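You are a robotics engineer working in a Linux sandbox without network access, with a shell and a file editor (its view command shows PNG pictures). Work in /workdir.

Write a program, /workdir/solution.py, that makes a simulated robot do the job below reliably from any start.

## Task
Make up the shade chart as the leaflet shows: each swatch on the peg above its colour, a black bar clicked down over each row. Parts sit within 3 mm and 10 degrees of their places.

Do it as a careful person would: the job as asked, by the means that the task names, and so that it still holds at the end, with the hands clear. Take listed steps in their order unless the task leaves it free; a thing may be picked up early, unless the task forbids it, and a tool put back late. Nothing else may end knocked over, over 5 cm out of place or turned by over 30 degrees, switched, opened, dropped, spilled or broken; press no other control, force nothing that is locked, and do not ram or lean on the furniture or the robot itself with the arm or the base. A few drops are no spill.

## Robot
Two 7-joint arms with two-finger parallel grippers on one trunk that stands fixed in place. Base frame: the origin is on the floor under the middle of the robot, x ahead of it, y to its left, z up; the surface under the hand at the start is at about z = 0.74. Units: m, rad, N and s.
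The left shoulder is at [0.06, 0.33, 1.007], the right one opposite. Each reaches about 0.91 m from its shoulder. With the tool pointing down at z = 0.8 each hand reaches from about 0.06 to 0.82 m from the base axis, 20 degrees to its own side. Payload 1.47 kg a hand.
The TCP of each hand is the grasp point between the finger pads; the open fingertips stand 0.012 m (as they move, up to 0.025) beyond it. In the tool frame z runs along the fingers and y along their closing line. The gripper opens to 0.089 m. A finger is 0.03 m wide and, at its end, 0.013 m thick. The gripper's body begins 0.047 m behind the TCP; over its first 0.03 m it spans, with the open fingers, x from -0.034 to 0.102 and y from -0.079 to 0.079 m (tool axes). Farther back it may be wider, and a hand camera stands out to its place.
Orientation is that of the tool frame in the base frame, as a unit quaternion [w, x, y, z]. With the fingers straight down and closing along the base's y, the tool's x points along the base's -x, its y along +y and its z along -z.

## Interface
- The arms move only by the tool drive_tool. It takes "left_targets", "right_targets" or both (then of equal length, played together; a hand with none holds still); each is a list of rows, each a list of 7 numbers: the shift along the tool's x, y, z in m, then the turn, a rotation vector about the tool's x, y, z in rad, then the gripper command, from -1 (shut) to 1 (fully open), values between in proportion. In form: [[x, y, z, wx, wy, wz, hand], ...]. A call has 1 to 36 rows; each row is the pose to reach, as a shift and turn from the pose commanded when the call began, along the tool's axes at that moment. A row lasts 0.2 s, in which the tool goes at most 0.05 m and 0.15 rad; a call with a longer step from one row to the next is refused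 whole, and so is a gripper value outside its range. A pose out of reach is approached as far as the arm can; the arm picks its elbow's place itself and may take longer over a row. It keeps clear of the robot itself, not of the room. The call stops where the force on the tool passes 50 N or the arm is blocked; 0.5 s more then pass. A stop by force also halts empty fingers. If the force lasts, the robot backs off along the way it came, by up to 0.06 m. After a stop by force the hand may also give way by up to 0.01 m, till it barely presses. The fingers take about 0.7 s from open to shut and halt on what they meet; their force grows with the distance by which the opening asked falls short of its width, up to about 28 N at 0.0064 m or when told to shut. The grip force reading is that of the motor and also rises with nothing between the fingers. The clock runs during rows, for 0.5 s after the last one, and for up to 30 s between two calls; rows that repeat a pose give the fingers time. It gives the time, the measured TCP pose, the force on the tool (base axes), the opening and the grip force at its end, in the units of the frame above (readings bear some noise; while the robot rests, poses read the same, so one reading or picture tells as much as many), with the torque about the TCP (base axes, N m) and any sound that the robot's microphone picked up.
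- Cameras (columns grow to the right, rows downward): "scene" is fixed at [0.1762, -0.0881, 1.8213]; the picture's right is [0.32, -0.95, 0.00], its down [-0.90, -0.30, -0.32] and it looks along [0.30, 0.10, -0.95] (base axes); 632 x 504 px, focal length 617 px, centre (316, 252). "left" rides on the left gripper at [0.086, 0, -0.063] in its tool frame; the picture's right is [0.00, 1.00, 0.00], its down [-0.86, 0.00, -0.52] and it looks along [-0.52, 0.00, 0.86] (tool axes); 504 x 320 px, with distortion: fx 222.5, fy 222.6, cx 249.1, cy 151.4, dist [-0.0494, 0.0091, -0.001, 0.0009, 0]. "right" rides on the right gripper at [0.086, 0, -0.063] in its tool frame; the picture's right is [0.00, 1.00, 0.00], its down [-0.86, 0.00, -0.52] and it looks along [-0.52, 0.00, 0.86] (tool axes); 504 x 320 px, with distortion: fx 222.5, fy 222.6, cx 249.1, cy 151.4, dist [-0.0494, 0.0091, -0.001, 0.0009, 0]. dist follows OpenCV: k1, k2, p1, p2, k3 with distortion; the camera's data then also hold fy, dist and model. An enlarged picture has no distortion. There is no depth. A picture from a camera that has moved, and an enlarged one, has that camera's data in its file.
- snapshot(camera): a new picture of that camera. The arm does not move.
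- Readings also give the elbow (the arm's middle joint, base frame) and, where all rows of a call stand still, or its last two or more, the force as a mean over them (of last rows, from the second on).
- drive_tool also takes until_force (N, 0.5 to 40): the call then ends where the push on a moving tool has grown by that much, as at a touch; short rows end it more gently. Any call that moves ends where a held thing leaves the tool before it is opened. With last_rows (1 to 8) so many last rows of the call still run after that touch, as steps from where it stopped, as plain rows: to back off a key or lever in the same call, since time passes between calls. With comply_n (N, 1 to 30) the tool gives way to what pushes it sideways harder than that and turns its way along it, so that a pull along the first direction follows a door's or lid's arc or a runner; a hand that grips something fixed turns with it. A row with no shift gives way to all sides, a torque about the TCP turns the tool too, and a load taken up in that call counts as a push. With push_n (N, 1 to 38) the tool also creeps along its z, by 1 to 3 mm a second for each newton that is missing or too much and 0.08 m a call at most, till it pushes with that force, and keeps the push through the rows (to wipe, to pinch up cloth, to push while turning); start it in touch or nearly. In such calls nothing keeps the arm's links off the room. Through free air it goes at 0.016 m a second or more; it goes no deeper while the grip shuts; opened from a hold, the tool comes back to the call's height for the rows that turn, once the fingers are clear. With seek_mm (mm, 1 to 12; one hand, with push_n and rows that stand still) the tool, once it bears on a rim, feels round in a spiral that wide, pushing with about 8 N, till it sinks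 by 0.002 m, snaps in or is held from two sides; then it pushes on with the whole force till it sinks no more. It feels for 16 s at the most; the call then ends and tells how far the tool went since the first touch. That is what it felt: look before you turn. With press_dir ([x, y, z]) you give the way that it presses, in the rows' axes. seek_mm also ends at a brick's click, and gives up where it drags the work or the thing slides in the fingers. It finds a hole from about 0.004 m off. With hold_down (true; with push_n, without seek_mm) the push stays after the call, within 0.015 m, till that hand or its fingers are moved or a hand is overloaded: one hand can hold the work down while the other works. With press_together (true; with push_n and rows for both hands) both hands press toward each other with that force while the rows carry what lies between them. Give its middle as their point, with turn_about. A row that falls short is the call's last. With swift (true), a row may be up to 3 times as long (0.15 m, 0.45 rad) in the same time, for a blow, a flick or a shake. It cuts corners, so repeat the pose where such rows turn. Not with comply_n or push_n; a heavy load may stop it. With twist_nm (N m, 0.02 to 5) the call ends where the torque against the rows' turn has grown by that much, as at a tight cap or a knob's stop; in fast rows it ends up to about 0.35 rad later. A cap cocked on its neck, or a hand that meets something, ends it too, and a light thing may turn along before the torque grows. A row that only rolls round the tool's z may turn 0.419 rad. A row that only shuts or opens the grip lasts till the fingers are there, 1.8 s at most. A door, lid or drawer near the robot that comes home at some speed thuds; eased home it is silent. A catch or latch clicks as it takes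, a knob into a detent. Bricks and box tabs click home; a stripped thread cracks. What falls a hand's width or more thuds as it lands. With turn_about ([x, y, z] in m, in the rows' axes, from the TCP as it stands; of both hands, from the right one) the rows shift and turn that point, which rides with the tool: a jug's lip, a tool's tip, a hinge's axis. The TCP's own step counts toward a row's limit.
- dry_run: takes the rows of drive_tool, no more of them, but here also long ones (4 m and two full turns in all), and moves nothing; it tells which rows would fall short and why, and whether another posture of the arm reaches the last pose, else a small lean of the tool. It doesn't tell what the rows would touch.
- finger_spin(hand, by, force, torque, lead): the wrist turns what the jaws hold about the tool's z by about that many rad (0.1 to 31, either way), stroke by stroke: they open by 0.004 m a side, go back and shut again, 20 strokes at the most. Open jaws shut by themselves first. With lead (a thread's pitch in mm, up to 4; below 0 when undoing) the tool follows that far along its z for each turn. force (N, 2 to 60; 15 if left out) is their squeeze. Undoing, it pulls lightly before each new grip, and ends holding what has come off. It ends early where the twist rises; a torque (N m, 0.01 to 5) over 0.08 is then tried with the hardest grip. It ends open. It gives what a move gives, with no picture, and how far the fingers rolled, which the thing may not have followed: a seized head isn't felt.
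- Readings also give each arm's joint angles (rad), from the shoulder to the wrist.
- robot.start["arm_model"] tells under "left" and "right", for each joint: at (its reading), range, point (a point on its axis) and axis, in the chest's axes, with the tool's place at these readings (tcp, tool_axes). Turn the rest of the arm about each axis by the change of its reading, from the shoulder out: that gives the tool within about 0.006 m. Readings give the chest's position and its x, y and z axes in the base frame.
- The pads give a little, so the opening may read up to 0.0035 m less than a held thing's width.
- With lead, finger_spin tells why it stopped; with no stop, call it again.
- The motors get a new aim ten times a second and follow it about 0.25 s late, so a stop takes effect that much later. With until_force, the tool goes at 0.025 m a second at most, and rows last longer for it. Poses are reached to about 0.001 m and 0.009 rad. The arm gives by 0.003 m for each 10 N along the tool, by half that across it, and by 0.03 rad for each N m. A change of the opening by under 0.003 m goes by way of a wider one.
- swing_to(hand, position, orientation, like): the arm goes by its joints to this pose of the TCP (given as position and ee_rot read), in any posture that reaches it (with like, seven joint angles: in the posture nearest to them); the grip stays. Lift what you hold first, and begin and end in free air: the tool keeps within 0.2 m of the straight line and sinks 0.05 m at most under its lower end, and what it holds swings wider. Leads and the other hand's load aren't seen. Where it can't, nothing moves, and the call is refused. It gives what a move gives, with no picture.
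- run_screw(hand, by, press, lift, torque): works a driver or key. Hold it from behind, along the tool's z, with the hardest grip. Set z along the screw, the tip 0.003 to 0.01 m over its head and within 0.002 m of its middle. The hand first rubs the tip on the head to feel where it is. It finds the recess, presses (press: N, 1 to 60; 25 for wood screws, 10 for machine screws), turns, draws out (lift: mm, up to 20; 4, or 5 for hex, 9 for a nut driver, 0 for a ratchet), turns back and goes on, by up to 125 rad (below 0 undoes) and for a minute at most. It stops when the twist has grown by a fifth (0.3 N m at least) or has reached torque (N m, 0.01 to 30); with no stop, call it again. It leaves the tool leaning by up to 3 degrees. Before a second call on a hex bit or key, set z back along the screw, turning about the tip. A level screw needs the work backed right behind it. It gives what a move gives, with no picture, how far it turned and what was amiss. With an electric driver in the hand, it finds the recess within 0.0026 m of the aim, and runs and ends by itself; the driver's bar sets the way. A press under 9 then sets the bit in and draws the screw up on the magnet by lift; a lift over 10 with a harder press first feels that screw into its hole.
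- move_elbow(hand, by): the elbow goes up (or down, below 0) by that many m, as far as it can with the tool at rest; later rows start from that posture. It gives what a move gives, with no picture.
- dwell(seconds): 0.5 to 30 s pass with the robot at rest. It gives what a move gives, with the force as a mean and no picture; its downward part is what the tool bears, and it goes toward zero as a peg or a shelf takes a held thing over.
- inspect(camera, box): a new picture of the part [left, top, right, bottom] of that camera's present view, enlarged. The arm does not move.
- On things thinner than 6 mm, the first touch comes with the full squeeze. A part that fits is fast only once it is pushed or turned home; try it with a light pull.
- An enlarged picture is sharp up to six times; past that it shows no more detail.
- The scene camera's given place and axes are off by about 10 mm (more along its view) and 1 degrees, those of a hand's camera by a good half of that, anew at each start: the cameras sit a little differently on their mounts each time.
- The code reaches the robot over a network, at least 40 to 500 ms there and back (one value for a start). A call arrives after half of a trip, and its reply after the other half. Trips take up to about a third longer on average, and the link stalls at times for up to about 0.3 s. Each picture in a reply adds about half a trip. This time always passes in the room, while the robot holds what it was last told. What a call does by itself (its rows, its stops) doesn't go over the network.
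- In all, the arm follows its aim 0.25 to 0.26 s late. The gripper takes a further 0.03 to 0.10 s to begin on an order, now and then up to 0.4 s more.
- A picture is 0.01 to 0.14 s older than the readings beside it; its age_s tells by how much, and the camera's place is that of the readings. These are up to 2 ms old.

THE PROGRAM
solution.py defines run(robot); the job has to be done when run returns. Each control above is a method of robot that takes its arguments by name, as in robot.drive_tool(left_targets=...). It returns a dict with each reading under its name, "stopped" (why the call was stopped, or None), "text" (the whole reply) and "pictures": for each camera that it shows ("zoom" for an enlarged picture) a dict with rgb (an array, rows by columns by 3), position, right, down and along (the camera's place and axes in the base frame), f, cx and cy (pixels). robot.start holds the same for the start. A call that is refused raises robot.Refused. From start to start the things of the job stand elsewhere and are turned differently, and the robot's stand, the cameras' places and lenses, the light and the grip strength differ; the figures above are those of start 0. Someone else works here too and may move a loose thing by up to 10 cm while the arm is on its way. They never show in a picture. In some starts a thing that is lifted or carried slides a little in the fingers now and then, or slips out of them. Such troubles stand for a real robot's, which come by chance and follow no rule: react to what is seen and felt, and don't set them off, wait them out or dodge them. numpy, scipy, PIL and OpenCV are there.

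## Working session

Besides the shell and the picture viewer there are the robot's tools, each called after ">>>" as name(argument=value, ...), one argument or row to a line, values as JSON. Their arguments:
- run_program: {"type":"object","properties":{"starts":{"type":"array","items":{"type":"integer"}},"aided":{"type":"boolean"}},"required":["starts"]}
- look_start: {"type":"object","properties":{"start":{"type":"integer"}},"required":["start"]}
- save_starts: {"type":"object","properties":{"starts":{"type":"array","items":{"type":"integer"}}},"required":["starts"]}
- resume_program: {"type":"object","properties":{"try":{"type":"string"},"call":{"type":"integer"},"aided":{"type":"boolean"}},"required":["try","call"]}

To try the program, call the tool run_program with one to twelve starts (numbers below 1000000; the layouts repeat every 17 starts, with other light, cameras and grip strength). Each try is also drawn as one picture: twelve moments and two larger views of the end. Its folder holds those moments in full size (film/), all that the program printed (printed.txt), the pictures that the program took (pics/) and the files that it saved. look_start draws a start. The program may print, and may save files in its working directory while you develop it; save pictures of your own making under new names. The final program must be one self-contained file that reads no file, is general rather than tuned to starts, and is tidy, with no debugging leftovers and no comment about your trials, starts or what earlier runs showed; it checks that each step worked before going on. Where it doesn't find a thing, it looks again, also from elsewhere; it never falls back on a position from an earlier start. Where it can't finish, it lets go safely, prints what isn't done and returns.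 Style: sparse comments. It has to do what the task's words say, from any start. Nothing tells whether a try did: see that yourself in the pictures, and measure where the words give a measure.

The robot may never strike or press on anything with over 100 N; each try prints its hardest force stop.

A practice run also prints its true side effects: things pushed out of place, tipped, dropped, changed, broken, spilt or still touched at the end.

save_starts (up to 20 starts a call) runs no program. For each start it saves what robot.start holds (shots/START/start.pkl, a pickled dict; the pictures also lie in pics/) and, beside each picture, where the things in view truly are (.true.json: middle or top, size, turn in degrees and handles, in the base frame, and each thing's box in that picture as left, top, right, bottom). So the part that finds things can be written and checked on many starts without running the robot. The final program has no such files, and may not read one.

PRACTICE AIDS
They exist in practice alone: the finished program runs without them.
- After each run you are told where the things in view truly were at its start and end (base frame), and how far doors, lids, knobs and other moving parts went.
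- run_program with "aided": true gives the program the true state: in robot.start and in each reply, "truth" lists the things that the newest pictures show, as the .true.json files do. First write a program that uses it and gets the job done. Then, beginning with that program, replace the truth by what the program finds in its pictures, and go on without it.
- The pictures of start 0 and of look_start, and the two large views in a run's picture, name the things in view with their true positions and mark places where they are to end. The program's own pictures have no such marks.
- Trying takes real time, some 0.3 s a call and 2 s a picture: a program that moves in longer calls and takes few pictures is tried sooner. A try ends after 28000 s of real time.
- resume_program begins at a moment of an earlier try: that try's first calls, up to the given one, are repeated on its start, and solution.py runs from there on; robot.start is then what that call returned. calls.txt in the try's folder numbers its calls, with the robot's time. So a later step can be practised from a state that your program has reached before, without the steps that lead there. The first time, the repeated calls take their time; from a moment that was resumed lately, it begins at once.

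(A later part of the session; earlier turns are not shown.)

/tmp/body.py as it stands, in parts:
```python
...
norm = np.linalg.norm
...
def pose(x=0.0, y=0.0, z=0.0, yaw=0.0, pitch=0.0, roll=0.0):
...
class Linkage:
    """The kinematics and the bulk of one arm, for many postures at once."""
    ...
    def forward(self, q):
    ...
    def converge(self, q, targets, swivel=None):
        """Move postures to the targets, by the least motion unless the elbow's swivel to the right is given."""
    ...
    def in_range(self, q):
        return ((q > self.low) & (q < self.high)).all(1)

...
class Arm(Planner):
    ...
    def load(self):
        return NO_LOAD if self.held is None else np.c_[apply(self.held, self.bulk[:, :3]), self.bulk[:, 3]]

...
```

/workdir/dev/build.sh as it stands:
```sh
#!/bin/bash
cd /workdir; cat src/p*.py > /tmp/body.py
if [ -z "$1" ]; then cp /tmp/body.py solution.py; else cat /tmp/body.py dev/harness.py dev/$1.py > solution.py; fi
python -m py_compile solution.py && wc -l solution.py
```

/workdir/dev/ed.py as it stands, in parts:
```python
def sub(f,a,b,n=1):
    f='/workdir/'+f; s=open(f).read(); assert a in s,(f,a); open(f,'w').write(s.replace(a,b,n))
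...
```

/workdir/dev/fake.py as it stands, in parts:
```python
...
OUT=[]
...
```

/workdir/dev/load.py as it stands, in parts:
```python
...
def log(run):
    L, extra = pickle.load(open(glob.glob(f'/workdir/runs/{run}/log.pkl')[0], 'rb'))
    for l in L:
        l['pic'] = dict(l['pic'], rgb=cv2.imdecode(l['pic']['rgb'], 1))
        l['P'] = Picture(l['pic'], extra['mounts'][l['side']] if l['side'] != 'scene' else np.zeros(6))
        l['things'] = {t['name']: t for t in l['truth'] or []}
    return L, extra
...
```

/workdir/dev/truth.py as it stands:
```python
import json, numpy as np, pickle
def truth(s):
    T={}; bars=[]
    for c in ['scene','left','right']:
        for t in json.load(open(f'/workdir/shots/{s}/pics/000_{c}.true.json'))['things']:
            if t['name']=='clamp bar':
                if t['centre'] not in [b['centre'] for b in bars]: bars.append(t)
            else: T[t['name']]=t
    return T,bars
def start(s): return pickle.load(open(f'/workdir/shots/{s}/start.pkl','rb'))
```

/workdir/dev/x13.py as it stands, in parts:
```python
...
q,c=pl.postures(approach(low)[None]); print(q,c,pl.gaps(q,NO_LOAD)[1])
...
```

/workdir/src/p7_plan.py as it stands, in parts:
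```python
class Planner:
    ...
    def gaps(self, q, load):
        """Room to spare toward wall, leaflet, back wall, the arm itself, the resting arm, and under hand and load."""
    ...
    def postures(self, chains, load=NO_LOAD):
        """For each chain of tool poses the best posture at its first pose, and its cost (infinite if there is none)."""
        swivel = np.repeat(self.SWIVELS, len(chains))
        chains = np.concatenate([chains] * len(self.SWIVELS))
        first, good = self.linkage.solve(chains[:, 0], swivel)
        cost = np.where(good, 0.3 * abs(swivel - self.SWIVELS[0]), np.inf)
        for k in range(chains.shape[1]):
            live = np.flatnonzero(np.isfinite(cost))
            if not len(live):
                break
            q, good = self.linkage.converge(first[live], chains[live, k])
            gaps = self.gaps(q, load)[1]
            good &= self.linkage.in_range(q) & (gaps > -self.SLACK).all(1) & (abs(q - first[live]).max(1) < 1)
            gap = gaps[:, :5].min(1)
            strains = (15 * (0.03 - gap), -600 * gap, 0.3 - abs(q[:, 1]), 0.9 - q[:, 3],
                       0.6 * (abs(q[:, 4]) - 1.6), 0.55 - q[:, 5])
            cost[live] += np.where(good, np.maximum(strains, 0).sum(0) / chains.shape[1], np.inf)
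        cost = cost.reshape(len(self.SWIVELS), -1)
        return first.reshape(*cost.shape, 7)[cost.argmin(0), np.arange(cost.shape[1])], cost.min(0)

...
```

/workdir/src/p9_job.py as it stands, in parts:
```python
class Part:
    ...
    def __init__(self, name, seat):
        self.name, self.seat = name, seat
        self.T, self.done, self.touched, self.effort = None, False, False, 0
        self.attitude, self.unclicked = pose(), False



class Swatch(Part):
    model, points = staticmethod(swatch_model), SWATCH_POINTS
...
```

```bash
cd /workdir; sed -n 290,560p src/p9_job.py; cat src/p5z_grips.py
```

```text
class Job(Scene):
    PATIENCE = 36
    DETOUR = 6
    # The hand's attitude in which a swatch gripped from behind stands on its tuft, ready to topple face up.
    TOPPLING = pose(yaw=np.pi, pitch=-0.8) @ TOOL_DOWN

    def __init__(self, robot):
        super().__init__(robot)
        self.tried = []

    def carry_out(self):
        self.get_bearings()
        while wanted := next((part for part in self.parts if not part.done), None):
            if wanted.effort > self.PATIENCE:
                raise Trouble(f'{wanted.name} does not come to rest in its place')
            self.advance(wanted)

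    def advance(self, wanted):
        """One step toward seating the part; anything else that lies on the board is cleared away first."""
        others = [p for p in self.parts if p is not wanted and not p.done and p.T is not None]
        part = next((p for p in others if self.on_board(p.T, p.points)), wanted)
        wanted.effort += 1
        try:
            if part.T is None:
                self.survey(part)
            else:
                self.handle(part, part is wanted)
        except Trouble as trouble:
            self.let_go(part)
            part.T, part.touched = None, True
            wanted.effort += 2
            if wanted.effort > self.PATIENCE:
                raise Trouble(f'{part.name}: {trouble}') from trouble
        if part.done:
            self.leads = []

    def handle(self, part, to_seat):
        self.leads = [part.T[:2, 3]]
        if isinstance(part, Swatch) and (part.touched or not np.allclose(part.T[2], (0, 0, 1, TABLE))):
            self.examine(part)
        if not part.done:
            arm, use = self.pick_up(part, to_seat)
            if part.unclicked:
                arm = self.turn_over(arm, part)
            if to_seat and use == 'seat' and np.isfinite(self.seating_costs(arm, part, arm.held[None])[0]):
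                self.put_on(arm, part)
            else:
                place = self.set_down(arm, part)
                part.T = place if use == 'seat' else None

    def seating_costs(self, arm, part, holds):
        """How hard it is for the arm to reach the seat with the part held in each of these ways."""
        targets = self.room.board @ part.seat @ part.entries @ inv(holds)[:, None]
        costs = arm.postures(approach(targets.reshape(-1, 4, 4)))[1]
        return (costs.reshape(len(holds), -1) + part.entry_penalties).min(1)

    def grip_penalties(self, arm, part, grips):
        """What speaks against each grip wherever the part lies, with the cost of what has to follow."""
        if grips.use == 'seat':
            return grips.penalties + np.minimum(self.seating_costs(arm, part, inv(grips.poses)), self.DETOUR)
        return grips.penalties + (self.DETOUR + 1) * (grips.use == 'shift')

    def choose_grip(self, part, to_seat):
        """The arm and the kind of grip that are best for the part, with the penalty and the play of each such grip."""
        options = []
        for grips in part.grips(part.T):
            tools = part.T @ grips.poses
            crowded, plays = crowding(tools, grips.widths, self.room, self.obstacles(part))
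            for earlier in self.tried:
                crowded += 2 * (abs((tools - earlier) / (0.4, 0.4, 0.4, 0.012)).max((1, 2)) < 1)
            for arm in self.arms:
                penalties = crowded + (self.grip_penalties(arm, part, grips) if to_seat else grips.penalties)
                costs = penalties + arm.postures(approach(tools))[1] + 0.3 * arm.parked
                options.append(((arm, grips, penalties, plays), -costs.min(), tools[costs.argmin()]))
        choice, _, tool = max(options, key=score)
        self.tried.append(tool)
        return choice

    def pick_up(self, part, to_seat):
        arm, grips, penalties, plays = self.choose_grip(part, to_seat)
        arm.take_turn()
        k = arm.go(approach(part.T @ grips.poses), penalties)
        T = part.match(arm.look(apply(part.T, part.points)), part.T)
        if T is None or difference(T, part.T)[1] > 0.5:
            raise Lost('it no longer lies as it did')
        part.T, part.touched = T, True
        arm.grip(grips.widths[k] + plays[k])
        if arm.descend(T @ grips.poses[k], (0.02, 0.008, 0.003, 0), 3) > 0.004:
            raise Trouble('something is in the way of the fingers')
        if arm.force[2] > 2:
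            arm.slide(raised(arm.T, 0.001))
        for width in [*np.arange(grips.widths[k], 0.017, -0.008), 0]:
            arm.grip(width)
        if arm.opening < 0.008 or grips.use != 'shift' and abs(arm.opening - grips.widths[k]) > 0.002:
            raise Lost(f'the fingers closed to {arm.opening:.3f} m')
        # The fingers centre and align what they grip; only its place along the pads varies.
        arm.held, arm.bulk = inv(grips.poses[k]), part.bulk
        arm.held[[0, 2], 3] = (inv(arm.T) @ T)[[0, 2], 3]
        attitudes = {'seat': pose(), 'turn': self.TOPPLING @ arm.held, 'shift': pose(yaw=-heading(T)) @ T}
        part.attitude = attitudes[grips.use]
        return arm, grips.use

    def hover_over_seat(self, arm, part):
        """Bring the part to just above its seat; give the tool pose that seats it."""
        for attempt in range(4):
            held = arm.held
            k = arm.go(approach(self.room.board @ part.seat @ part.entries @ inv(held)), part.entry_penalties)
            seat = part.seat @ part.entries[k]
            if self.board_stays(arm, part):
                arm.descend(self.room.board @ seat @ inv(held), [part.depth + 0.01], 3)
                steady = attempt > 0 or self.board_stays(arm, part)
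                self.measure_hold(arm, part)
                if steady and difference(held, arm.held)[1] < 0.15:
                    return self.room.board @ seat @ inv(arm.held)
        raise Trouble('it cannot be lined up with its seat')

    def put_on(self, arm, part):
        heights = part.depth * np.array([1.6, 1.3, 1.1, 0.8, 0.5, 0.2, -0.1])
        for x, y in ((-0.0004, 0), (-0.0016, 0), (0.001, 0), (-0.0004, 0.0008), (-0.0004, -0.0008)):
            arm.heard = ''
            target = self.hover_over_seat(arm, part)
            seat = self.room.board @ part.seat
            target = seat @ pose(x, y) @ inv(seat) @ target
            height = arm.descend(target, heights, 4)
            if 0.25 < height / part.depth < 0.93:
                # It is on the peg but binds a little.
                height = arm.descend(target, heights[heights < height], 8)
            if height < 0.6 * part.depth:
                break
            if 0.001 < height - part.depth < 0.004:
                # It met the peg early, so it hangs that much lower in the fingers.
                arm.held = inv(arm.T) @ raised(arm.T @ arm.held, part.depth - height)
        else:
            raise Trouble('it does not go onto its seat')
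        arm.release(0.006)
        self.leads = [seat[:2, 3]]
        if isinstance(part, Bar):
            self.click_down(arm, part)
        else:
            arm.take_turn()
            part.T = part.match(arm.look(apply(seat, part.points)), seat)
            part.done = part.in_seat(self.room.board)

    def click_down(self, arm, bar):
        """Press on both ends with shut fingers, harder if no snap is heard."""
        yaw, lean = grid(np.linspace(0, 2 * np.pi, 12, endpoint=False), (0, 0.25, 0.5, 0.75, 0.95)).T
        steps = np.array([12, 5, 2, 0, -2, -3, -4, -4, -4, -4]) / 1000
        bar.T = self.room.board @ bar.seat
        for force in (12, 22):
            arm.take_turn()
            self.board_stays(arm, bar)
            arm.grip(0)
            heights = []
            for end in (-0.08, 0.08):
                poses = self.room.board @ bar.seat @ hand_poses(end, 0, yaw, lean, BAR[2])
                target = poses[arm.go(approach(poses), lean + 0.3 * abs(np.sin(yaw)))]
                heights.append(arm.descend(target, steps, force))
                arm.rise()
            level = max(np.abs(heights)) < 0.0025
            if level and 'snap' in arm.heard:
                bar.done = True
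                for other in self.bars:
                    other.T = None
                return
        if not level:
            raise Trouble('it does not go down')
        bar.T, bar.unclicked = self.room.board @ bar.seat, True

    def turn_over(self, giver, bar):
        """Both faces of a bar look alike, but it clicks one way up only. The other hand takes it from underneath."""
        bar.unclicked = False
        taker, grips, way = giver.other, Grips.on_bar(), pose(z=[-0.1, 0])
        reaches = pose(z=BAR[2] + 0.001, roll=np.pi) @ grips.poses
        too_near = norm((giver.held @ reaches)[:, :3, 3], axis=1) < 0.08
        k = (self.grip_penalties(taker, bar, grips) + 100 * too_near).argmin()
        x, y, z, swerve, lean, spin = grid((0.4, 0.5), (-0.05, 0.05), (0.98, 1.1), (-0.4, 0, 0.4), (1.3, 1.6),
                                           np.linspace(0, 2 * np.pi, 12, endpoint=False)).T
        meetings = pose(x, y, z, swerve + giver.linkage.outward * np.pi / 2, lean) @ TOOL_DOWN @ pose(yaw=spin)
        giver.take_turn()
        giver.go(meetings[:, None] @ way[::-1], taker.postures((meetings @ giver.held @ reaches[k])[:, None] @ way)[1])
        giver.rest, target = giver.q, giver.T @ giver.held @ reaches[k]
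        taker.go((target @ way)[None])
        taker.grip(0.05)
        if not taker.slide(target):
            taker.grip(0.022)
            taker.grip(0)
        if abs(taker.opening - grips.widths[k]) > 0.002:
            taker.back_out()
            raise Trouble('the other hand does not get hold of it')
        giver.held, taker.held, taker.bulk, taker.rest = None, inv(grips.poses[k]), bar.bulk, taker.q
        giver.back_out()
        return taker

    def ease(self, part, poses):
        """The cost of the best way onward for the part from each of these poses."""
        grips, costs = part.grips(poses[0])[0], []
        for arm in self.arms:
            penalties = self.grip_penalties(arm, part, grips)
            for k in np.argsort(penalties)[:6]:
                tools = poses @ grips.poses[k]
                crowded, _ = crowding(tools, np.full(len(tools), grips.widths[k]), self.room, self.obstacles(part))
                costs.append(penalties[k] + crowded + arm.postures(approach(tools))[1])
        return np.minimum(np.min(costs, 0), 2 * self.DETOUR)

    def free_places(self, arm, part):
        """Level poses on the bare table, amid what was seen to lie on it, and what speaks against each."""
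        x, y, _ = self.room.board[:3, 3] + self.jitter(0.015)
        turns = np.linspace(0, 2 * np.pi, 12, endpoint=False) + self.random.uniform(0, 0.5)
        places = pose(*grid(x + np.arange(-0.18, 0.22, 0.03), y + np.arange(0.17, 0.45, 0.03), [TABLE], turns).T)
        outcomes = places @ resting(pose() if part.attitude[2, 2] > 0 else TURNED_OVER, part.points)
        spines = apply(outcomes, part.bulk[:, :3])[..., :2]
        space = KDTree(self.obstacles(part)[:, :2]).query(spines)[0].min(1)
        known = np.vstack([apply(self.room.board, box(*BOARD[:2], 0)), *self.table_points])
        sides = ConvexHull(known[:, :2]).equations
        inside = -(spines @ sides[:, :2].T + sides[:, 2]).max((1, 2))
        penalties = 100 * np.maximum(0.04 - space, 0) + 100 * np.maximum(0.03 - inside, 0)
        reach, aside = cdist([arm.linkage.shoulder[:2], (0.58, y + 0.2)], places[:, :2, 3])
        penalties += 25 * np.maximum(reach - 0.65, 0) + 2 * aside
        best = np.argsort(penalties + self.random.uniform(0, 0.5, len(places)))[:200]
        return places[best], penalties[best] + self.ease(part, outcomes[best])

    def set_down(self, arm, part):
        """Stand the part in its attitude on a free spot of the table and let go; give its pose there."""
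        arm.take_turn()
        places, penalties = self.free_places(arm, part)
        places = places @ resting(part.attitude, part.points)
        place = places[arm.go(approach(places @ inv(arm.held)), penalties)]
        self.leads = [place[:2, 3]]
        arm.descend(place @ inv(arm.held), (0.02, 0.008, 0.003, 0, -0.002, -0.004), 2.5)
        arm.release(0.008)
        return place

    def let_go(self, part):
        """Free both hands without dropping anything."""
        for arm in self.arms:
            with contextlib.suppress(Trouble):
                if arm.held is not None:
                    self.set_down(arm, part)
            with contextlib.suppress(Trouble):
                if arm.held is not None:
                    arm.descend(arm.T, -np.arange(0.03, arm.T[2, 3] - TABLE + 0.03, 0.03), 3)
            if arm.width == 0:
                self.leads = [arm.T[:2, 3]]
                arm.release(0.008)

    def withdraw(self):
        for arm in self.arms:
            with contextlib.suppress(Trouble):
                arm.park()


def run(robot):
    job = Job(robot)
    try:
        job.carry_out()
    except Trouble as trouble:
        missing = ', '.join(part.name for part in job.parts if not part.done)
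        print(f'Stopped: {trouble}. Not done: {missing}.')
    job.withdraw()
SWATCH_POINTS = np.vstack([TUFT_POINTS, box(*TAB), edge(rectangle(*TAB), 0.005)[:, :3],
                           grid(np.linspace(-0.045, -0.015, 5), [0], [0.009])])
BAR_POINTS = np.vstack([edge(rectangle(*BAR[:2], z), 0.008)[:, :3] for z in (0, BAR[2])])
BOARD_POINTS = np.vstack([edge(rectangle(*BOARD[:2], 0), 0.008)[:, :3],
                          *(peg + box(0.004, 0.002, PEG_TOP) for peg in PEGS),
                          *(ring(at, 0.0065, 0.0065, 6) for at in grid(ROWS, (-POST_Y, POST_Y), [POST_SHOULDER])),
                          grid(ROWS, (-POST_Y, POST_Y), [POST_TOP])])


def fingertip(opening):
    """How far the fingers end beyond the TCP."""
    return TIP - FINGER_LINK + np.sqrt(FINGER_LINK ** 2 - np.maximum(opening / 2 - 0.009, 0) ** 2)


def hand_poses(x, y, yaw, lean, clearance, width=0.0):
    """Tool poses that bring the fingertips to a place, so high over its level; leaning puts the camera on top."""
    tip = fingertip(width)
    ahead = -tip * np.sin(lean) + PAD * np.clip(lean / 0.7, -1, 1) * np.cos(lean)
    height = clearance + tip * np.cos(lean) + PAD * abs(np.sin(lean))
    return pose(x, y, height, yaw) @ pose(-ahead, pitch=lean) @ TOOL_DOWN


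def approach(T):
    """For tool poses at the work: the pose from which the hand comes down, and the pose itself."""
    return np.stack([raised(T @ pose(z=-0.035), 0.035), T], -3)


def resting(T, points):
    """The same attitude, with the middle of the points over the origin and the lowest of them on its level."""
    points = apply(T, points)
    return pose(*-points.mean(0)[:2], -points[:, 2].min()) @ T


class Grips:
    """Ways to take hold of a thing to seat, turn or shift it: tool poses in its frame, widths, and penalties."""

    def __init__(self, use, poses, widths, penalties):
        self.use, self.poses, self.widths, self.penalties = use, poses, widths + 0 * penalties, penalties

    @classmethod
    def on_tab(cls):
        """Set back a little, so that the pads stay clear of the tuft."""
        yaw, lean, clearance = grid((0, np.pi), (-0.3, -0.15, 0, 0.2, 0.4, 0.6, 0.8, 0.95), (0.002, 0.0055)).T
        poses = pose(0.0025) @ hand_poses(0, 0, yaw, lean, clearance)
        return cls('seat', poses, 2 * TAB[1], 0.8 * abs(lean) + 0.05 * yaw + 300 * (clearance - 0.002))

    @classmethod
    def from_behind(cls):
        """Low from behind the tab of a swatch that lies upside down."""
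        lean = np.array([1.0, 1.1, 1.2, 1.3])
        return cls('turn', TURNED_OVER @ hand_poses(-0.003, 0, 0, lean, 0.003), 2 * TAB[1], 5 * (1.3 - lean))

    @classmethod
    def anyhow(cls, T):
        """With the fingertips level, on the tab or the tuft of a swatch that lies in any attitude."""
        yaws, leans = np.radians(np.arange(0, 360, 15)), (-0.25, 0, 0.4, 0.8, 1.15)
        x, yaw, lean, depth = grid((0, -0.034), yaws, leans, (0.004, 0.001)).T
        frames = inv(T) @ pose(*apply(T, np.c_[x, 0 * x, 0.006 + 0.03 * x]).T, heading(T) + yaw)
        points = apply(inv(frames), SWATCH_POINTS)
        across = np.where((abs(points[..., 0]) < PAD) & (points[..., 2] > -depth[:, None]), points[..., 1], np.nan)
        low, high = np.nanmin(across, 1), np.nanmax(across, 1)
        poses = frames @ hand_poses(0, (low + high) / 2, 0, lean, -depth, high - low)
        # A grip is poor where the fingertips barely catch the ends of that width.
        along, across, deep = np.moveaxis(apply(inv(poses), SWATCH_POINTS), -1, 0)
        caught = (abs(along) < PAD - 0.001) & (deep < fingertip(high - low)[:, None] - 0.0025)
        missed = high - low - np.where(caught, across, -1).max(1) + np.where(caught, across, 1).min(1)
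        return cls('shift', poses, high - low, 0.5 * abs(lean) + 2 * abs(np.sin(yaw)) - 15 * x + 400 * abs(missed))

    @classmethod
    def on_bar(cls):
        """Off its middle, so that the hand's camera sees one of the holes."""
        places, leans = (-0.04, -0.057, -0.075, -0.095), (-0.2, 0, 0.25, 0.5, 0.8)
        x, yaw, lean, clearance = grid(places, (0, np.pi), leans, (0.0015, 0.004)).T
        poses = pose(yaw=yaw) @ hand_poses(x, 0, 0, lean, clearance)
        return cls('seat', poses, 2 * BAR[1], abs(lean) - 30 * (x + 0.04) + 400 * (clearance - 0.0015))


def crowding(tools, widths, room, obstacles):
    """How much other things are in the way of the hand at these poses, and the play that its fingers can have there."""
    plays = np.array([0.012, 0.007, 0.004])
    half, tip = widths[:, None] / 2, fingertip(widths)[:, None]
    x, y, z = np.moveaxis(apply(inv(tools), obstacles), -1, 0)
    body = np.max([abs(x - 0.034) - 0.068, abs(y) - 0.079, z + 0.047], 0).min(1) - 0.002
    clear = np.max([abs(x) - PAD, z - tip, np.minimum(half, TAB[1]) - 0.002 - abs(y)], 0)
    outside = abs(y) - half - FINGER - 0.16 * np.maximum(tip - z, 0)
    gaps = np.array([np.minimum(body, np.maximum(clear, outside - play / 2).min(1)) for play in plays])
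    penalties = 400 * np.maximum(0.003 - gaps, 0) + 10 * (gaps < 0) + 80 * (plays[0] - plays)[:, None]
    corners = apply(tools, grid((-1, 1), (-1, 1), [1]) * np.c_[PAD + 0 * tip, half + FINGER + 0.004, tip][:, None])
    sunk = (TABLE + BOARD[2] * (room.off_board(corners) < 0) - corners[..., 2]).max(1)
    return penalties.min(0) + 10 * (sunk > 0.001) + 400 * np.maximum(sunk, 0), plays[penalties.argmin(0)]
```

```bash
cd /workdir; cat dev/x13.py; cat dev/x12.py; cat dev/e14.py; cat dev/harness.py; cat dev/fake.py
```

```text
from load import *
L,e=log('030_start63'); room=Room(**e['room']); st=start(12)
pl=Planner(st,'left',room); pr=Planner(st,'right',room); pl.other=pr; pr.other=pl
pr.rest=pr.postures((pose(0.36,-0.46,1.0)@TOOL_DOWN)[None,None])[0][0]
T=L[27]['T']; print(room.wall,T)
low=raised(T,-0.035)@pose(z=0.035)
q,c=pl.postures(approach(low)[None]); print(q,c,pl.gaps(q,NO_LOAD)[1])
for t in (low,raised(low,0.02),T):
    q,g=pl.linkage.converge(q,t[None]); print(q,pl.gaps(q,NO_LOAD)[1])
from load import *
run=sys.argv[1]; L,e=pickle.load(open(f'/workdir/runs/{run}/log.pkl','rb')); st=start(int(run.split('start')[1])%17)
room=Room(**e['room']); K={s:Linkage(st,s) for s in ('left','right')}
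for m in e['moves']:
    if not int(sys.argv[2])<=m['n']<=int(sys.argv[3]): continue
    side=m['kw'].get('hand') or ('left' if 'left_targets' in m['kw'] else 'right'); k=K[side]
    q0,q1=(np.array(m[w][side+'_joint angles']) for w in ('before','after'))
    if m['name']=='swing_to': print(m['n'],side,'swing',q1.round(2),'off like',(q1-m['kw']['like']).round(2)); continue
    T0,T1=k.forward(np.array([q0,q1]))[0]; q=q0[None]
    for u in np.linspace(0,1,5)[1:]:
        M=T1.copy(); M[:3,3]=T0[:3,3]*(1-u)+u*T1[:3,3]; q,_=k.converge(q,M[None])
    el=k.forward(np.array([q0,q1,q[0]]))[1][:,3]
    print(m['n'],side,m['stack'][2][:7],'rows',len(m['kw'][side+'_targets']),'dt %.1f'%(m['after']['time']-m['before']['time']),'move',((T1[:3,3]-T0[:3,3])*1000).round(),'elbow',((el[1]-el[0])*1000).round(),'vs pred',((el[1]-el[2])*1000).round(),(q1-q[0]).round(2))

def experiment(robot):
    job = Job(robot); job.get_bearings()
    for k in (2, 7, 9, 0):
        while not job.swatches[k].done and job.swatches[k].effort < 3: job.advance(job.swatches[k])
import pickle, time as _time, sys as _sys, traceback as _tb
np.set_printoptions(precision=4, suppress=True, linewidth=250)
LOG = []; FITS = []; MOVES = []; DBG = open('debug.txt', 'w', buffering=1); SPY = None
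def dbg(*a): print(f'[{SPY.n if SPY else 0} p{len(LOG) - 1}]', *a, file=DBG)
def _stack(k=2, n=5):
    f = _sys._getframe(k); out = []
    while f and len(out) < n:
        if f.f_code.co_name not in ('<genexpr>', 'wrapped', '<lambda>', 'call'): out.append(f.f_code.co_name)
        f = f.f_back
    return out
class Spy:
    def __init__(self, robot):
        self.r, self.start, self.Refused, self.last, self.n = robot, robot.start, robot.Refused, robot.start, 0
        self.truth = robot.start.get('truth'); self.job = None; self.seen = set()
    def __getattr__(self, name):
        def call(**kw):
            try:
                reply = getattr(self.r, name)(**kw)
            except self.Refused as e:
                dbg('REFUSED', name, e, kw); raise
            self.n += 1
            if reply.get('pictures'):
                self.truth = reply.get('truth')
                side = kw['camera']; arm = getattr(self.job, side, None); pic = list(reply['pictures'].values())[0]
                LOG.append(dict(n=self.n, side=side, stack=_stack(), pic=pic, truth=self.truth, T=getattr(arm, 'T', None), mount=getattr(arm, 'mount', None),
                                opening=getattr(arm, 'opening', None), board=self.job.room.board, held=getattr(arm, 'held', None), done=[p.done for p in self.job.swatches + self.job.bars]))
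            else:
                MOVES.append(dict(n=self.n, name=name, stack=_stack(), kw=kw, before={k: v for k, v in self.last.items() if 'joint' in k or 'position' in k or 'ee_rot' in k or k == 'time'}, after={k: v for k, v in reply.items() if 'joint' in k or 'position' in k or 'ee_rot' in k or k in ('time', 'stopped') or 'elbow' in k}))
                self.last = reply
                notes = [l[:200] for l in reply['text'].split('\n') if not l.startswith(('left_', 'right_', 'chest', 'time', 'stops so far', 'hardest')) and 'changed by as much' not in l and 'joints allow a turn' not in l]
                if notes: dbg('NOTE', name, _stack()[1:4], notes, reply['stopped'] if reply['stopped'] and 'changed by' not in reply['stopped'] else '')
                if name == 'swing_to':
                    dq = abs(np.array(reply[kw['hand'] + '_joint angles']) - kw['like'])
                    if dq.max() > 0.35: dbg('POSTURE', np.round(kw['like'], 2), reply[kw['hand'] + '_joint angles'])
            return reply
        return call
def _err(T, model):
    out = []
    for t in SPY.truth or []:
        c, a = np.array(t['centre']), np.radians(t['yaw'])
        if model is swatch_model and 'swatch' in t['name']: d = apply(inv(T), c) - (-0.023, 0, 0.006); y = a + np.pi / 2 - heading(T)
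        elif model is bar_model and t['name'] == 'clamp bar': d = apply(inv(T), c) - (0, 0, 0.0045); y = (a - heading(T) + np.pi / 2) % np.pi - np.pi / 2
        elif model not in (swatch_model, bar_model) and t['name'] == 'shade board': d = (apply(inv(T), c)) * (1, 1, 0); y = a + np.pi / 2 - heading(T)
        else: continue
        out.append((norm(d), f"true {t['name'].split()[0]} d {np.round(d * 1000, 1)} yaw {np.degrees((y + np.pi) % (2 * np.pi) - np.pi):.1f} tilt {t['tilt']}"))
    return min(out)[1] if out else ''
_fit = fit
def fit(pictures, model, place, spread, gap):
    T, q = _fit(pictures, model, place, spread, gap)
    st = _stack(); T0 = place(*np.zeros(len(spread))); w = twist(inv(T0) @ T)
    FITS.append(dict(pics=[k for k, l in enumerate(LOG) if any(l['pic'] is p.data for p in pictures)], stack=st, T0=T0, T=T, q=q, spread=spread, gap=gap))
    if st[0] not in ('fit_swatch', 'find_board') and not (st[0] == 'fit_bar' and st[1] == 'find_bars' and q < 0.5):
        dbg('  fit', '<'.join(st[:2]), f'q {q:.2f} shift', np.round(w[:3] * 1000, 1), np.round(np.degrees(w[3:]), 1), _err(T, model))
    return T, q
def _wrap(cls, name, before=None, after=None):
    f = getattr(cls, name)
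    def wrapped(self, *a, **k):
        if before: dbg(before(self, *a, **k))
        try:
            r = f(self, *a, **k)
        except Trouble as e:
            if not getattr(e, 'told', 0):
                e.told = 1; dbg('TROUBLE in', name, type(e).__name__, e); TROUBLES.append(f'{SPY.n}:{name}:{e}')
            raise
        if after: dbg(after(self, r, *a, **k))
        return r
    setattr(cls, name, wrapped)
TROUBLES = []; USES = []
_wrap(Job, 'advance', lambda s, p: f'=== {p.name} effort {p.effort} t={SPY.last["time"]}', lambda s, r, p: f'--- done {p.done}')
_wrap(Job, 'handle', lambda s, p, to: f'handle {p.name} to_seat {to} at {p.T[:3, 3]} up {p.T[2, :3]}')
_wrap(Job, 'examine', None, lambda s, r, p: f'examined {p.name} at {p.T[:3, 3]} up {p.T[2, :3]} done {p.done} {_err(p.T, swatch_model)}')
_wrap(Job, 'choose_grip', None, lambda s, r, p, to: f'chose {r[0].side} {r[1].use} least penalty {r[2].min():.1f}')
_wrap(Job, 'calibrate', None, lambda s, r, a: f'cal {a.side} {a.mount} board {s.room.board[:3, 3]} {heading(s.room.board):.3f} {_err(s.room.board, None)}')
_wrap(Job, 'get_bearings', None, lambda s, r: f'wall {s.room.wall:.3f} leaflet {s.room.leaflet[:3, 3]} {heading(s.room.leaflet):.2f}')
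_wrap(Job, 'survey', lambda s, p: f'survey leads {s.leads}', lambda s, r, p: 'surveyed ' + ' '.join(f'{q.name}:{None if q.T is None else np.round(q.T[:3, 3], 3)}' for q in (s.swatches if p in s.swatches else s.bars) if not q.done))
_wrap(Job, 'pick_up', None, lambda s, r, p, to: (USES.append(p.name.split()[1] + r[1]) if r[1] != 'seat' else None) or f'picked {r[0].side} {r[1]} opening {r[0].opening} held {np.round(r[0].held[:3, 3] * 1000, 1)} lean {np.degrees(np.arccos(min(1, -r[0].T[2, 2]))):.0f} cam side {r[0].held[0, 0]:.1f}')
for _n in ('put_on', 'set_down', 'review', 'let_go', 'click_down', 'hover_over_seat', 'turn_over'): _wrap(Job, _n, lambda s, *a, _n=_n: _n)
_wrap(Arm, 'descend', None, lambda s, r, T, h, f: f'  descend {_stack(3)[0]} to {r * 1000:.1f} F {s.force} off {np.round((s.T[:2, 3] - T[:2, 3]) * 1000, 1)} {s.heard}')
_wrap(Arm, 'back_out', lambda s: f'  back_out {s.side} openings {s.opening} {s.other.opening} F {s.force} {s.other.force} at {s.T[:3, 3]} z {s.T[:3, 2]} x {s.T[:3, 0]}')
_Job = Job
class Job(_Job):
    def __init__(self, robot):
        SPY.job = self; super().__init__(robot)
_run = run
def run(robot):
    global SPY
    SPY = Spy(robot); t0 = _time.process_time()
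    try:
        (experiment if 'experiment' in globals() else _run)(SPY)
    except Exception:
        dbg(_tb.format_exc()); print(_tb.format_exc()[-700:])
    job = SPY.job
    print('t', SPY.last['time'], 'cpu', round(_time.process_time() - t0), 'calls', SPY.n, 'pics', len(LOG), 'effort', ' '.join(str(p.effort) for p in job.parts), *USES, [t[:50] for t in TROUBLES if 'forced' not in t][:6])
    for l in LOG: l['pic'] = dict(l['pic'], rgb=cv2.imencode('.jpg', l['pic']['rgb'], [cv2.IMWRITE_JPEG_QUALITY, 98, cv2.IMWRITE_JPEG_SAMPLING_FACTOR, cv2.IMWRITE_JPEG_SAMPLING_FACTOR_444])[1])
    pickle.dump((LOG, dict(room=vars(job.room), mounts={a.side: a.mount for a in job.arms}, fits=FITS, moves=MOVES)), open('log.pkl', 'wb'))
exec(open('/workdir/dev/load.py').read())
ROOMS=pickle.load(open('/workdir/dev/rooms.pkl','rb'))
class R:
    Refused=KeyError
    def __init__(s,k): s.start=start(k)
OUT=[]
class FArm(Arm):
    def swing(s,q): s.q=q; s.T=s.linkage.forward(q[None])[0][0]; s.parked=False; s.n=getattr(s,'n',0)+1
    def slide(s,T,**k):
        q=s.q[None]; a=s.T
        for u in np.linspace(0,1,6)[1:]:
            M=T.copy(); M[:3,3]=a[:3,3]*(1-u)+u*T[:3,3]; q,g=s.linkage.converge(q,M[None])
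        s.q=q[0]; s.T=T; s.parked=False
        gp=s.gaps(q,NO_LOAD)[1][0]+s.MARGINS
        if not g[0] or gp[:5].min()<0.005: OUT.append(f'slide bad {g} {gp.round(3)}')
        return False
    def grip(s,w):
        s.width=s.opening=w
        if w==0: s.opening=s.expect
    def descend(s,T,h,f):
        if s.perch is None: s.perch=s.T
        s.force=np.zeros(3); s.slide(raised(T,0.02)); s.slide(T); s.heard='snap snap'; return 0
    def look(s,p=None): return None
class FJob(Job):
    def __init__(s,k,drops=0,seed=0):
        s.robot=R(k); s.random=np.random.default_rng(seed); t,bars=truth(k); s.tried=[]
        s.room=Room(ROOMS[k][1]+float(0),true_board(t['shade board']),ROOMS[k][0])
        s.arms=s.left,s.right=FArm(s.robot,'left',s.room),FArm(s.robot,'right',s.room); s.left.other,s.right.other=s.right,s.left
        s.swatches=[Swatch(f'swatch {k + 1}', pose(*peg)) for k, peg in enumerate(PEGS)]
        s.bars=[Bar(f'bar {k + 1}', pose(x, 0, POST_SHOULDER, np.pi / 2)) for k, x in enumerate(ROWS)]
        s.parts=s.swatches+s.bars; s.leads=[]; s.drops=drops
        for p,n in zip(s.swatches,NAMES): p.real=true_swatch(t[n+' swatch']); p.real[2,3]=TABLE
        for p,b in zip(s.bars,s.random.permutation(bars)): p.real=pose(*b['centre'],np.radians(b['yaw']))@pose(z=-0.0045)
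        for p in s.parts: p.match=lambda pic,T:T
        s.table_points=[apply(p.real,SWATCH_POINTS) for p in s.swatches]
    def get_bearings(s):
        s.left.park(); s.right.park()
    def survey(s,part):
        for p in (s.bars if isinstance(part,Bar) else s.swatches):
            if not p.done: p.T=p.real
    def examine(s,p):
        m=apply(p.T,p.points.mean(0)); s.nearer_arm(m).views(m,[0.18]*3,0.045)
    def board_stays(s,a,p): return True
    def measure_hold(s,a,p): pass
    def choose_grip(s,part,to_seat):
        arm,grips,pen,plays=super().choose_grip(part,to_seat)
        c=pen+arm.postures(approach(part.T@grips.poses))[1]; k=c.argmin(); arm.expect=grips.widths[k]
        OUT.append(f"{part.name[0]}{part.name.split()[1]}{arm.side[0].upper()}{'' if grips.use=='seat' else '-'+grips.use}:{c[k]:.1f}"+('' if plays[k]>0.01 else f'/p{plays[k]*1000:.0f}'))
        return arm,grips,pen,plays
    def put_on(s,arm,part):
        if s.random.random()<s.drops:
            for _ in range(200):
                B=s.room.board; xy=apply(B,(s.random.uniform(-.17,.17),s.random.uniform(-.15,.2),0))[:2]
                T=pose(*xy,TABLE+BOARD[2]*(s.room.off_board(np.r_[xy,0.75])<0),s.random.uniform(0,7))
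                if isinstance(part,Swatch) and s.random.random()<0.6: T=T@resting(pose(pitch=-0.14)@TURNED_OVER,part.points)
                P=apply(T,part.points); O=s.obstacles(part)
                if cdist(P[:,:2],O[:,:2]).min()>0.004: break
            else: T=raised(T,0.013)
            part.real=T; arm.held=None; OUT.append('DROP'+'f'*int(T[2,2]<0)); raise Lost('slip')
        super().put_on(arm,part)
    def set_down(s,arm,part):
        place=super().set_down(arm,part)
        part.real=pose(*place[:2,3],TABLE,heading(place))@(pose() if place[2,2]>0 else resting(pose(pitch=-0.14)@TURNED_OVER,part.points)@pose(-0.025))
        OUT.append('down'); return place
    def let_go(s,part):
        e=sys.exception()
        if str(e)!='slip': OUT.append(f'[{e}]')
        super().let_go(part)
if __name__=='__main__':
    drops=float(sys.argv[1])
    for k in map(int,sys.argv[2:]):
        OUT.clear(); t0=time.time(); j=FJob(k,drops,k)
        try: j.carry_out()
        except Trouble as e: OUT.append(f'FAILED {e}')
        print(k,'%.0fs'%(time.time()-t0),'swings',sum(getattr(a,'n',0) for a in j.arms),' '.join(OUT),flush=True)
```

```bash
cd /workdir/dev; export OPENBLAS_NUM_THREADS=1; python x13.py; python x12.py 032_start63 36 48; ls ../runs | tail -12
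```

```text
0.4960000000000001 [[ 0.0508 -0.9987 -0.0037  0.3604]
 [-0.9879 -0.0508  0.1466  0.1612]
 [-0.1466 -0.0037 -0.9892  0.8384]
 [ 0.      0.      0.      1.    ]]
[[-0.5639 -0.3339  1.1558  2.5868  0.2564  0.7943 -1.1512]] [0.0512] [[0.1041 0.3379 0.5462 0.1535 0.3878 0.049  0.042 ]]
[[-1.2667 -0.2167  1.8737  2.6396  0.174   0.531  -1.0693]] [[ 0.1041  0.3029  0.5462  0.1443  0.3912  0.037  -0.0276]]
[[-0.9447 -0.1251  1.5224  2.6369  0.0059  0.594  -0.9527]] [[ 0.0918  0.3129  0.5462  0.1476  0.3905  0.049  -0.0076]]
[[-0.4393 -0.2652  1.0267  2.5906  0.148   0.7791 -1.0675]] [[0.0966 0.3378 0.5461 0.1596 0.3878 0.049  0.042 ]]
37 left swing [-0.56 -0.33  1.15  2.58  0.24  0.8  -1.14] off like [ 0.01  0.01 -0.01 -0.   -0.01  0.    0.01]
39 left grip rows 1 dt 1.7 move [ 1. -0.  0.] elbow [-0.  0.  0.] vs pred [0. 0. 0.] [ 0.  0. -0.  0. -0. -0.  0.]
40 left slide rows 3 dt 2.7 move [ -0.   7. -50.] elbow [63. 26.  7.] vs pred [-2. -2. -0.] [-0.01 -0.01  0.01  0.    0.02 -0.   -0.01]
41 left slide rows 1 dt 1.3 move [  1.  -1. -12.] elbow [  5. -12.  -3.] vs pred [1. 1. 0.] [-0.01  0.    0.01  0.   -0.01 -0.    0.01]
42 left slide rows 1 dt 0.8 move [-1. -1. -5.] elbow [ -1. -13.  -3.] vs pred [-0. -0. -0.] [ 0. -0. -0. -0.  0.  0. -0.]
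43 left slide rows 1 dt 0.8 move [-1.  1. -3.] elbow [ 0. -3. -1.] vs pred [0. 0. 0.] [-0.  0.  0.  0. -0. -0.  0.]
44 left grip rows 1 dt 1.0 move [ 0. -0.  0.] elbow [0. 3. 1.] vs pred [-0. -0. -0.] [ 0. -0. -0. -0.  0.  0. -0.]
45 left slide rows 1 dt 1.2 move [-0.  0. 19.] elbow [29. 79.  6.] vs pred [33. 52. -0.] [-0.22  0.2   0.18 -0.01 -0.35  0.04  0.26]
46 left slide rows 3 dt 2.1 move [ 1. -6. 36.] elbow [-4. 43. -2.] vs pred [ -7. -10.   3.] [-0.07 -0.04  0.07  0.    0.05 -0.02 -0.04]
47 left swing [-0.05  0.51  0.79  1.73 -0.14  1.01 -1.19] off like [-0.01  0.    0.01  0.01 -0.01 -0.    0.01]
48 left swing [ 0.4   0.72  0.24  1.4   0.03  1.04 -1.86] off like [-0.03 -0.    0.04  0.01 -0.02 -0.01  0.01]
026_start48
027_start36
028_start42
029_start2
030_start51
030_start56
030_start62
030_start63
030_start65
030_start66
031_start12
032_start63
```

```bash
cd /workdir/dev; export OPENBLAS_NUM_THREADS=1; cat > x14.py <<'E'
from load import *
rows=[]
for run in sys.argv[1:]:
    L,e=pickle.load(open(f'/workdir/runs/{run}/log.pkl','rb')); st=start(int(run.split('start')[1])%17)
    if 'moves' not in e: print(run,'no moves'); continue
    K={s:Linkage(st,s) for s in ('left','right')}
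    for m in e['moves']:
        if m['name']!='drive_tool': continue
        side=m['kw'].get('hand') or ('left' if 'left_targets' in m['kw'] else 'right'); k=K[side]
        q0,q1=(np.array(m[w][side+'_joint angles']) for w in ('before','after'))
        T0,T1=k.forward(np.array([q0,q1]))[0]; q=q0[None]
        for u in np.linspace(0,1,5)[1:]:
            M=T1.copy(); M[:3,3]=T0[:3,3]*(1-u)+u*T1[:3,3]; q,_=k.converge(q,M[None])
        el=k.forward(np.array([q0,q1,q[0]]))[1][:,3]
        rows.append((min(abs(q0[1]),abs(q1[1])),norm(el[1]-el[2]),norm(el[1]-el[0]),q1[5],q1[3]))
rows=np.array(rows)
for a,b in zip([0,.15,.25,.35,.5,.7,1],[.15,.25,.35,.5,.7,1,3]):
    s=(rows[:,0]>=a)&(rows[:,0]<b)
    if s.any(): print(a,b,s.sum(),'dev max %.0f'%(rows[s,1].max()*1000),'move max %.0f'%(rows[s,2].max()*1000))
print(rows[np.argsort(-rows[:,1])[:8]].round(3))
E
python x14.py 031_start12 032_start63
```

```text
0 0.15 5 dev max 62 move max 84
0.15 0.25 10 dev max 7 move max 46
0.25 0.35 45 dev max 6 move max 42
0.35 0.5 92 dev max 4 move max 36
0.5 0.7 72 dev max 4 move max 30
0.7 1 135 dev max 3 move max 37
1 3 47 dev max 4 move max 11
[[0.101 0.062 0.084 0.632 2.63 ]
 [0.101 0.013 0.043 0.801 2.588]
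 [0.201 0.007 0.044 0.728 2.539]
 [0.25  0.006 0.039 0.829 2.358]
 [0.211 0.006 0.039 0.709 2.512]
 [0.215 0.006 0.046 0.541 2.573]
 [0.283 0.006 0.04  0.705 2.389]
 [0.284 0.006 0.039 0.703 2.395]]
```

```bash
cd /workdir; export OPENBLAS_NUM_THREADS=1; cp -r src dev/old/src_c9a; python - <<'E'
import sys; sys.path.insert(0,'dev')
from ed import *
sub('src/p7_plan.py','''            good &= self.linkage.in_range(q) & (gaps > -self.SLACK).all(1) & (abs(q - first[live]).max(1) < 1)
            gap = gaps[:, :5].min(1)
            strains = (15 * (0.03 - gap), -600 * gap, 0.3 - abs(q[:, 1]), 0.9 - q[:, 3],
                       0.6 * (abs(q[:, 4]) - 1.6), 0.55 - q[:, 5])
''','''            gap, motion = gaps[:, :5].min(1), abs(q - first[live]).max(1)
            good &= self.linkage.in_range(q) & (gaps > -self.SLACK).all(1) & (motion < 1)
            # With the upper arm near upright, a small move of the tool can swing the elbow far.
            strains = (15 * (0.03 - gap), -600 * gap, 0.3 - abs(q[:, 1]), 15 * (0.22 - abs(q[:, 1])),
                       8 * (motion - 0.4), 0.9 - q[:, 3], 0.6 * (abs(q[:, 4]) - 1.6), 0.55 - q[:, 5])
''')
sub('dev/fake.py',"""        if not g[0] or""","""        if abs(q[0,1])<0.18: OUT.append(f'<q2 {q[0,1]:.2f} gap {gp[0]:.2f}>')
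        if not g[0] or""")
sub('src/p9_job.py','''pose(), False



class Swatch''','''pose(), False


class Swatch''')
E
cd dev; python x13.py; (python fake.py 0 0 12 14 5 11 15 1 2 3 > /tmp/f1.txt 2>&1 & python fake.py 0 4 6 7 8 9 10 13 16 > /tmp/f2.txt 2>&1; wait); cat /tmp/f1.txt /tmp/f2.txt
```

```text
0.4960000000000001 [[ 0.0508 -0.9987 -0.0037  0.3604]
 [-0.9879 -0.0508  0.1466  0.1612]
 [-0.1466 -0.0037 -0.9892  0.8384]
 [ 0.      0.      0.      1.    ]]
[[-0.7686 -0.5976  1.3581  2.5602  0.5949  0.9058 -1.4128]] [0.0796] [[0.1041 0.3379 0.5462 0.1394 0.3589 0.049  0.042 ]]
[[-1.0925 -0.4939  1.7592  2.6058  0.649   0.6438 -1.4167]] [[ 0.1041  0.3029  0.5462  0.1233  0.3607  0.037  -0.0276]]
[[-0.9706 -0.4892  1.614   2.6055  0.5965  0.7031 -1.3897]] [[ 0.1041  0.3129  0.5462  0.1266  0.3661  0.049  -0.0076]]
[[-0.7297 -0.5194  1.3231  2.5689  0.5054  0.8654 -1.3437]] [[0.1041 0.3378 0.5461 0.1425 0.3743 0.049  0.042 ]]
0 49s swings 54 s1L:0.0 s2L:0.0 s3L:0.4 s4L:0.4 s5L:0.0 s6L:0.4 s7L:0.0 s8L-shift:9.0 down s8L:0.0 s9L:0.0 s10L:0.1 s11L:0.2 s12L:0.0 b1R:0.0 b2R:0.0 b3R:0.0
12 43s swings 43 s1L:0.1 s2L:0.1 s3L:0.2 s4L:0.2 s5L:1.8 s6L:0.0 s7L:0.0 s8L:0.0 s9L:0.0 s10L:0.1 s11L:0.9 s12L:0.4 b1R:0.0 b2R:0.0 b3R:0.0
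14 37s swings 59 s1R:0.0 s2R:0.0 s3L-shift:9.5 down s3L:0.0 s4L:0.0 s5L:0.4 s6L:0.2 s7R:1.4 s8R:0.2 s9R:0.4 s10R:0.1 s11R:0.1 s12R:0.2 b1R:0.1 b2R:0.0 b3R:0.2
5 36s swings 48 s1L:0.5 s2L:0.0 s3L:0.0 s4L:0.2 s5L:0.0 s6L:0.1 s7L:0.0 s8L:0.2 s9L-shift:9.6 down s9L:0.2 s10L:0.3 s11L:0.0 s12L:0.1 b1R:0.0 b2R:0.0 b3R:0.0
11 42s swings 57 s1L:0.3 s2R:0.0 s3R-shift:8.5 down s3R:0.0 s4R:0.9 s5L:0.2 s6L:0.0 s7L:0.1 s8L:0.8 s9L:0.1 s10L:0.6 s11L:0.6 s12L:0.0 b1R:0.0 b2R:0.0 b3R:0.0
15 35s swings 48 s1L:0.2 s2L:0.1 s3L:0.2 s4R:0.1 s5L:0.0 s6L:0.0 s7L:0.1 s8L:0.1 s9L:0.1 s10L:0.0 s11L:0.5 s12L:0.1 b1R:0.0 b2R:0.0 b3R:0.0
1 28s swings 49 s1L:0.3 s2L:0.0 s3L:0.4 s4L:0.0 s5L:0.2 s6L:0.2 s7L:0.0 s8L:0.8 s9R:0.1 s10L:0.4 s11L:6.2 down s11L:0.2 s12L:0.2 b1L:0.1 b2R:0.0 b3R:0.2
2 28s swings 48 s1L:0.0 s2L:0.1 s3L:0.2 s4L:6.1 down s4R:0.0 s5L:0.0 s6L:0.3 s7L:0.0 s8L:0.0 s9L:0.2 s10L:0.2 s11L:0.0 s12L:0.1 b1R:0.0 b2R:0.0 b3R:0.0
3 26s swings 50 s1L:0.1 s2L:0.4 s3L:0.2 s4L:0.0 s5L:0.1 s6L:0.2 s7L:0.1 s8L:0.2 s9L:0.2 s10L:0.2 s11L:0.1 s12L:0.2 b1R:0.0 b2R:0.0 b3R:0.0
4 50s swings 51 s1L:0.2 s2L-shift:10.0 down s2L:0.4 s3R:0.1 s4L:0.9 s5L:0.4 s6L:0.1 s7L:0.1 s8L:0.7 s9L:0.1 s10L:0.1 s11L:0.0 s12L:0.0 b1R:0.1 b2R:0.0 b3R:0.0
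6 41s swings 43 s1L:0.1 s2L:0.0 s3L:0.2 s4L:0.8/p4 s5L:0.1 s6L:0.0 s7L:1.2 s8L:0.0 s9L:0.1 s10L:0.1 s11L:0.9 s12L:0.2 b1L:0.1 b2R:0.0 b3R:0.0
7 33s swings 40 s1L:0.2 s2L:0.0 s3L:1.2 s4L:0.2 s5L:0.0 s6L:0.0 s7L:0.0 s8L:0.0 s9L:0.1 s10L:1.4 s11L:0.4 s12L:0.2 b1R:0.0 b2R:12.3/p4 b3R:0.0
8 69s swings 98 s1L-shift:9.3 down s1R:0.7 s2L:6.0 down s2R:0.6 s3R:6.0 down s3R:0.6 s4L:6.9 down s4R:0.5 s5L:0.3 s6L:0.6 s7L:6.1 down s7R:0.1 s8R:0.1 s9L:0.0 s10L:6.5 down s10L:0.1 s11L:6.2 down s11L:0.2 s12L:0.5 b1R:3.6 b2R:0.3 b3R:0.0
9 49s swings 69 s1L:0.7 s2L:0.7 s3R:0.1 s4L-shift:7.6 down s4R:0.1 s5R:0.3 s6L:0.2 s7L:6.1 down s7L:0.3 s8L:6.0 down s8R:0.0 s9L:0.0 s10L-shift:10.5 down s10L:0.0 s11L:0.0 s12L:0.2 b1R:0.7 b2R:0.0 b3R:0.0
10 38s swings 54 s1L:0.2 s2L:0.2 s3L:0.4 s4L:1.0 s5L:1.4 s6L:0.1 s7L:0.0 s8L-shift:10.5 down s8L:0.1 s9L:0.0 s10L:0.0 s11L-shift:7.8 down s11L:0.0 s12L:0.2 b1R:0.3 b2R:0.0 b3R:1.7
13 37s swings 53 s1L:0.4 s2L:0.6 s3L:0.6 s4L:0.9 s5L:0.0 s6L:0.1 s7L:0.1 s8L-shift:12.4 down s8L:0.2 s9L:0.1 s10L:0.2 s11L-shift:7.9 down s11L:0.0 s12L:0.0 b1R:0.0 b2R:0.0 b3R:0.0
16 24s swings 47 s1L:0.0 s2L:0.6 s3L:0.2 s4L:0.1 s5L:0.1 s6L:0.0 s7L:0.0 s8L:0.0 s9L:0.0 s10L:0.0 s11L:0.1 s12L:0.2 b1R:0.0 b2R:0.0 b3R:0.1
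```

```bash
cd /workdir; cat dev/e0.py dev/e11.py dev/e13.py; dev/build.sh e0
```

```text
RND = np.random.default_rng(int(abs(_time.time()) * 1000) % 100000)
_swing, _descend, _pick = Arm.swing, Arm.descend, Job.pick_up
PLAN = dict(when=None, n=0)
def _drop(arm, why):
    PLAN['when'] = None; PLAN['n'] += 1; dbg('FORCED DROP', why, arm.T[:3, 3]); USES.append('D')
    arm.held = None; arm.grip(0.03); arm.grip(0); raise Lost('forced')
def swing(self, goal):
    if self.held is not None and PLAN['when'] == 'swing':
        _swing(self, self.q + RND.uniform(0.3, 0.95) * (goal - self.q)); _drop(self, 'swing')
    _swing(self, goal)
def descend(self, target, heights, force):
    r = _descend(self, target, heights, force)
    if self.held is not None and PLAN['when'] == 'hover': _drop(self, 'hover')
    return r
def pick_up(self, part, to_seat):
    r = _pick(self, part, to_seat)
    p = (0.5 if isinstance(part, Bar) else 0.33) if part.effort <= 3 else 0.1
    PLAN['when'] = RND.choice(['swing', 'swing', 'swing', 'hover']) if RND.random() < p else None
    return r
Arm.swing, Arm.descend, Job.pick_up = swing, descend, pick_up

def experiment(robot):
    job = Job(robot); job.get_bearings()
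    job.review = lambda: None
    for n, bar in enumerate(job.bars):
        bar.unclicked = n < 2
        while not bar.done and bar.effort < 12:
            job.advance(bar)
    bar = job.bars[2]; bar.T = job.room.board @ bar.seat; bar.done = False
    job.advance(bar); print('pull', bar.done)
    job.withdraw()
1662 solution.py
```

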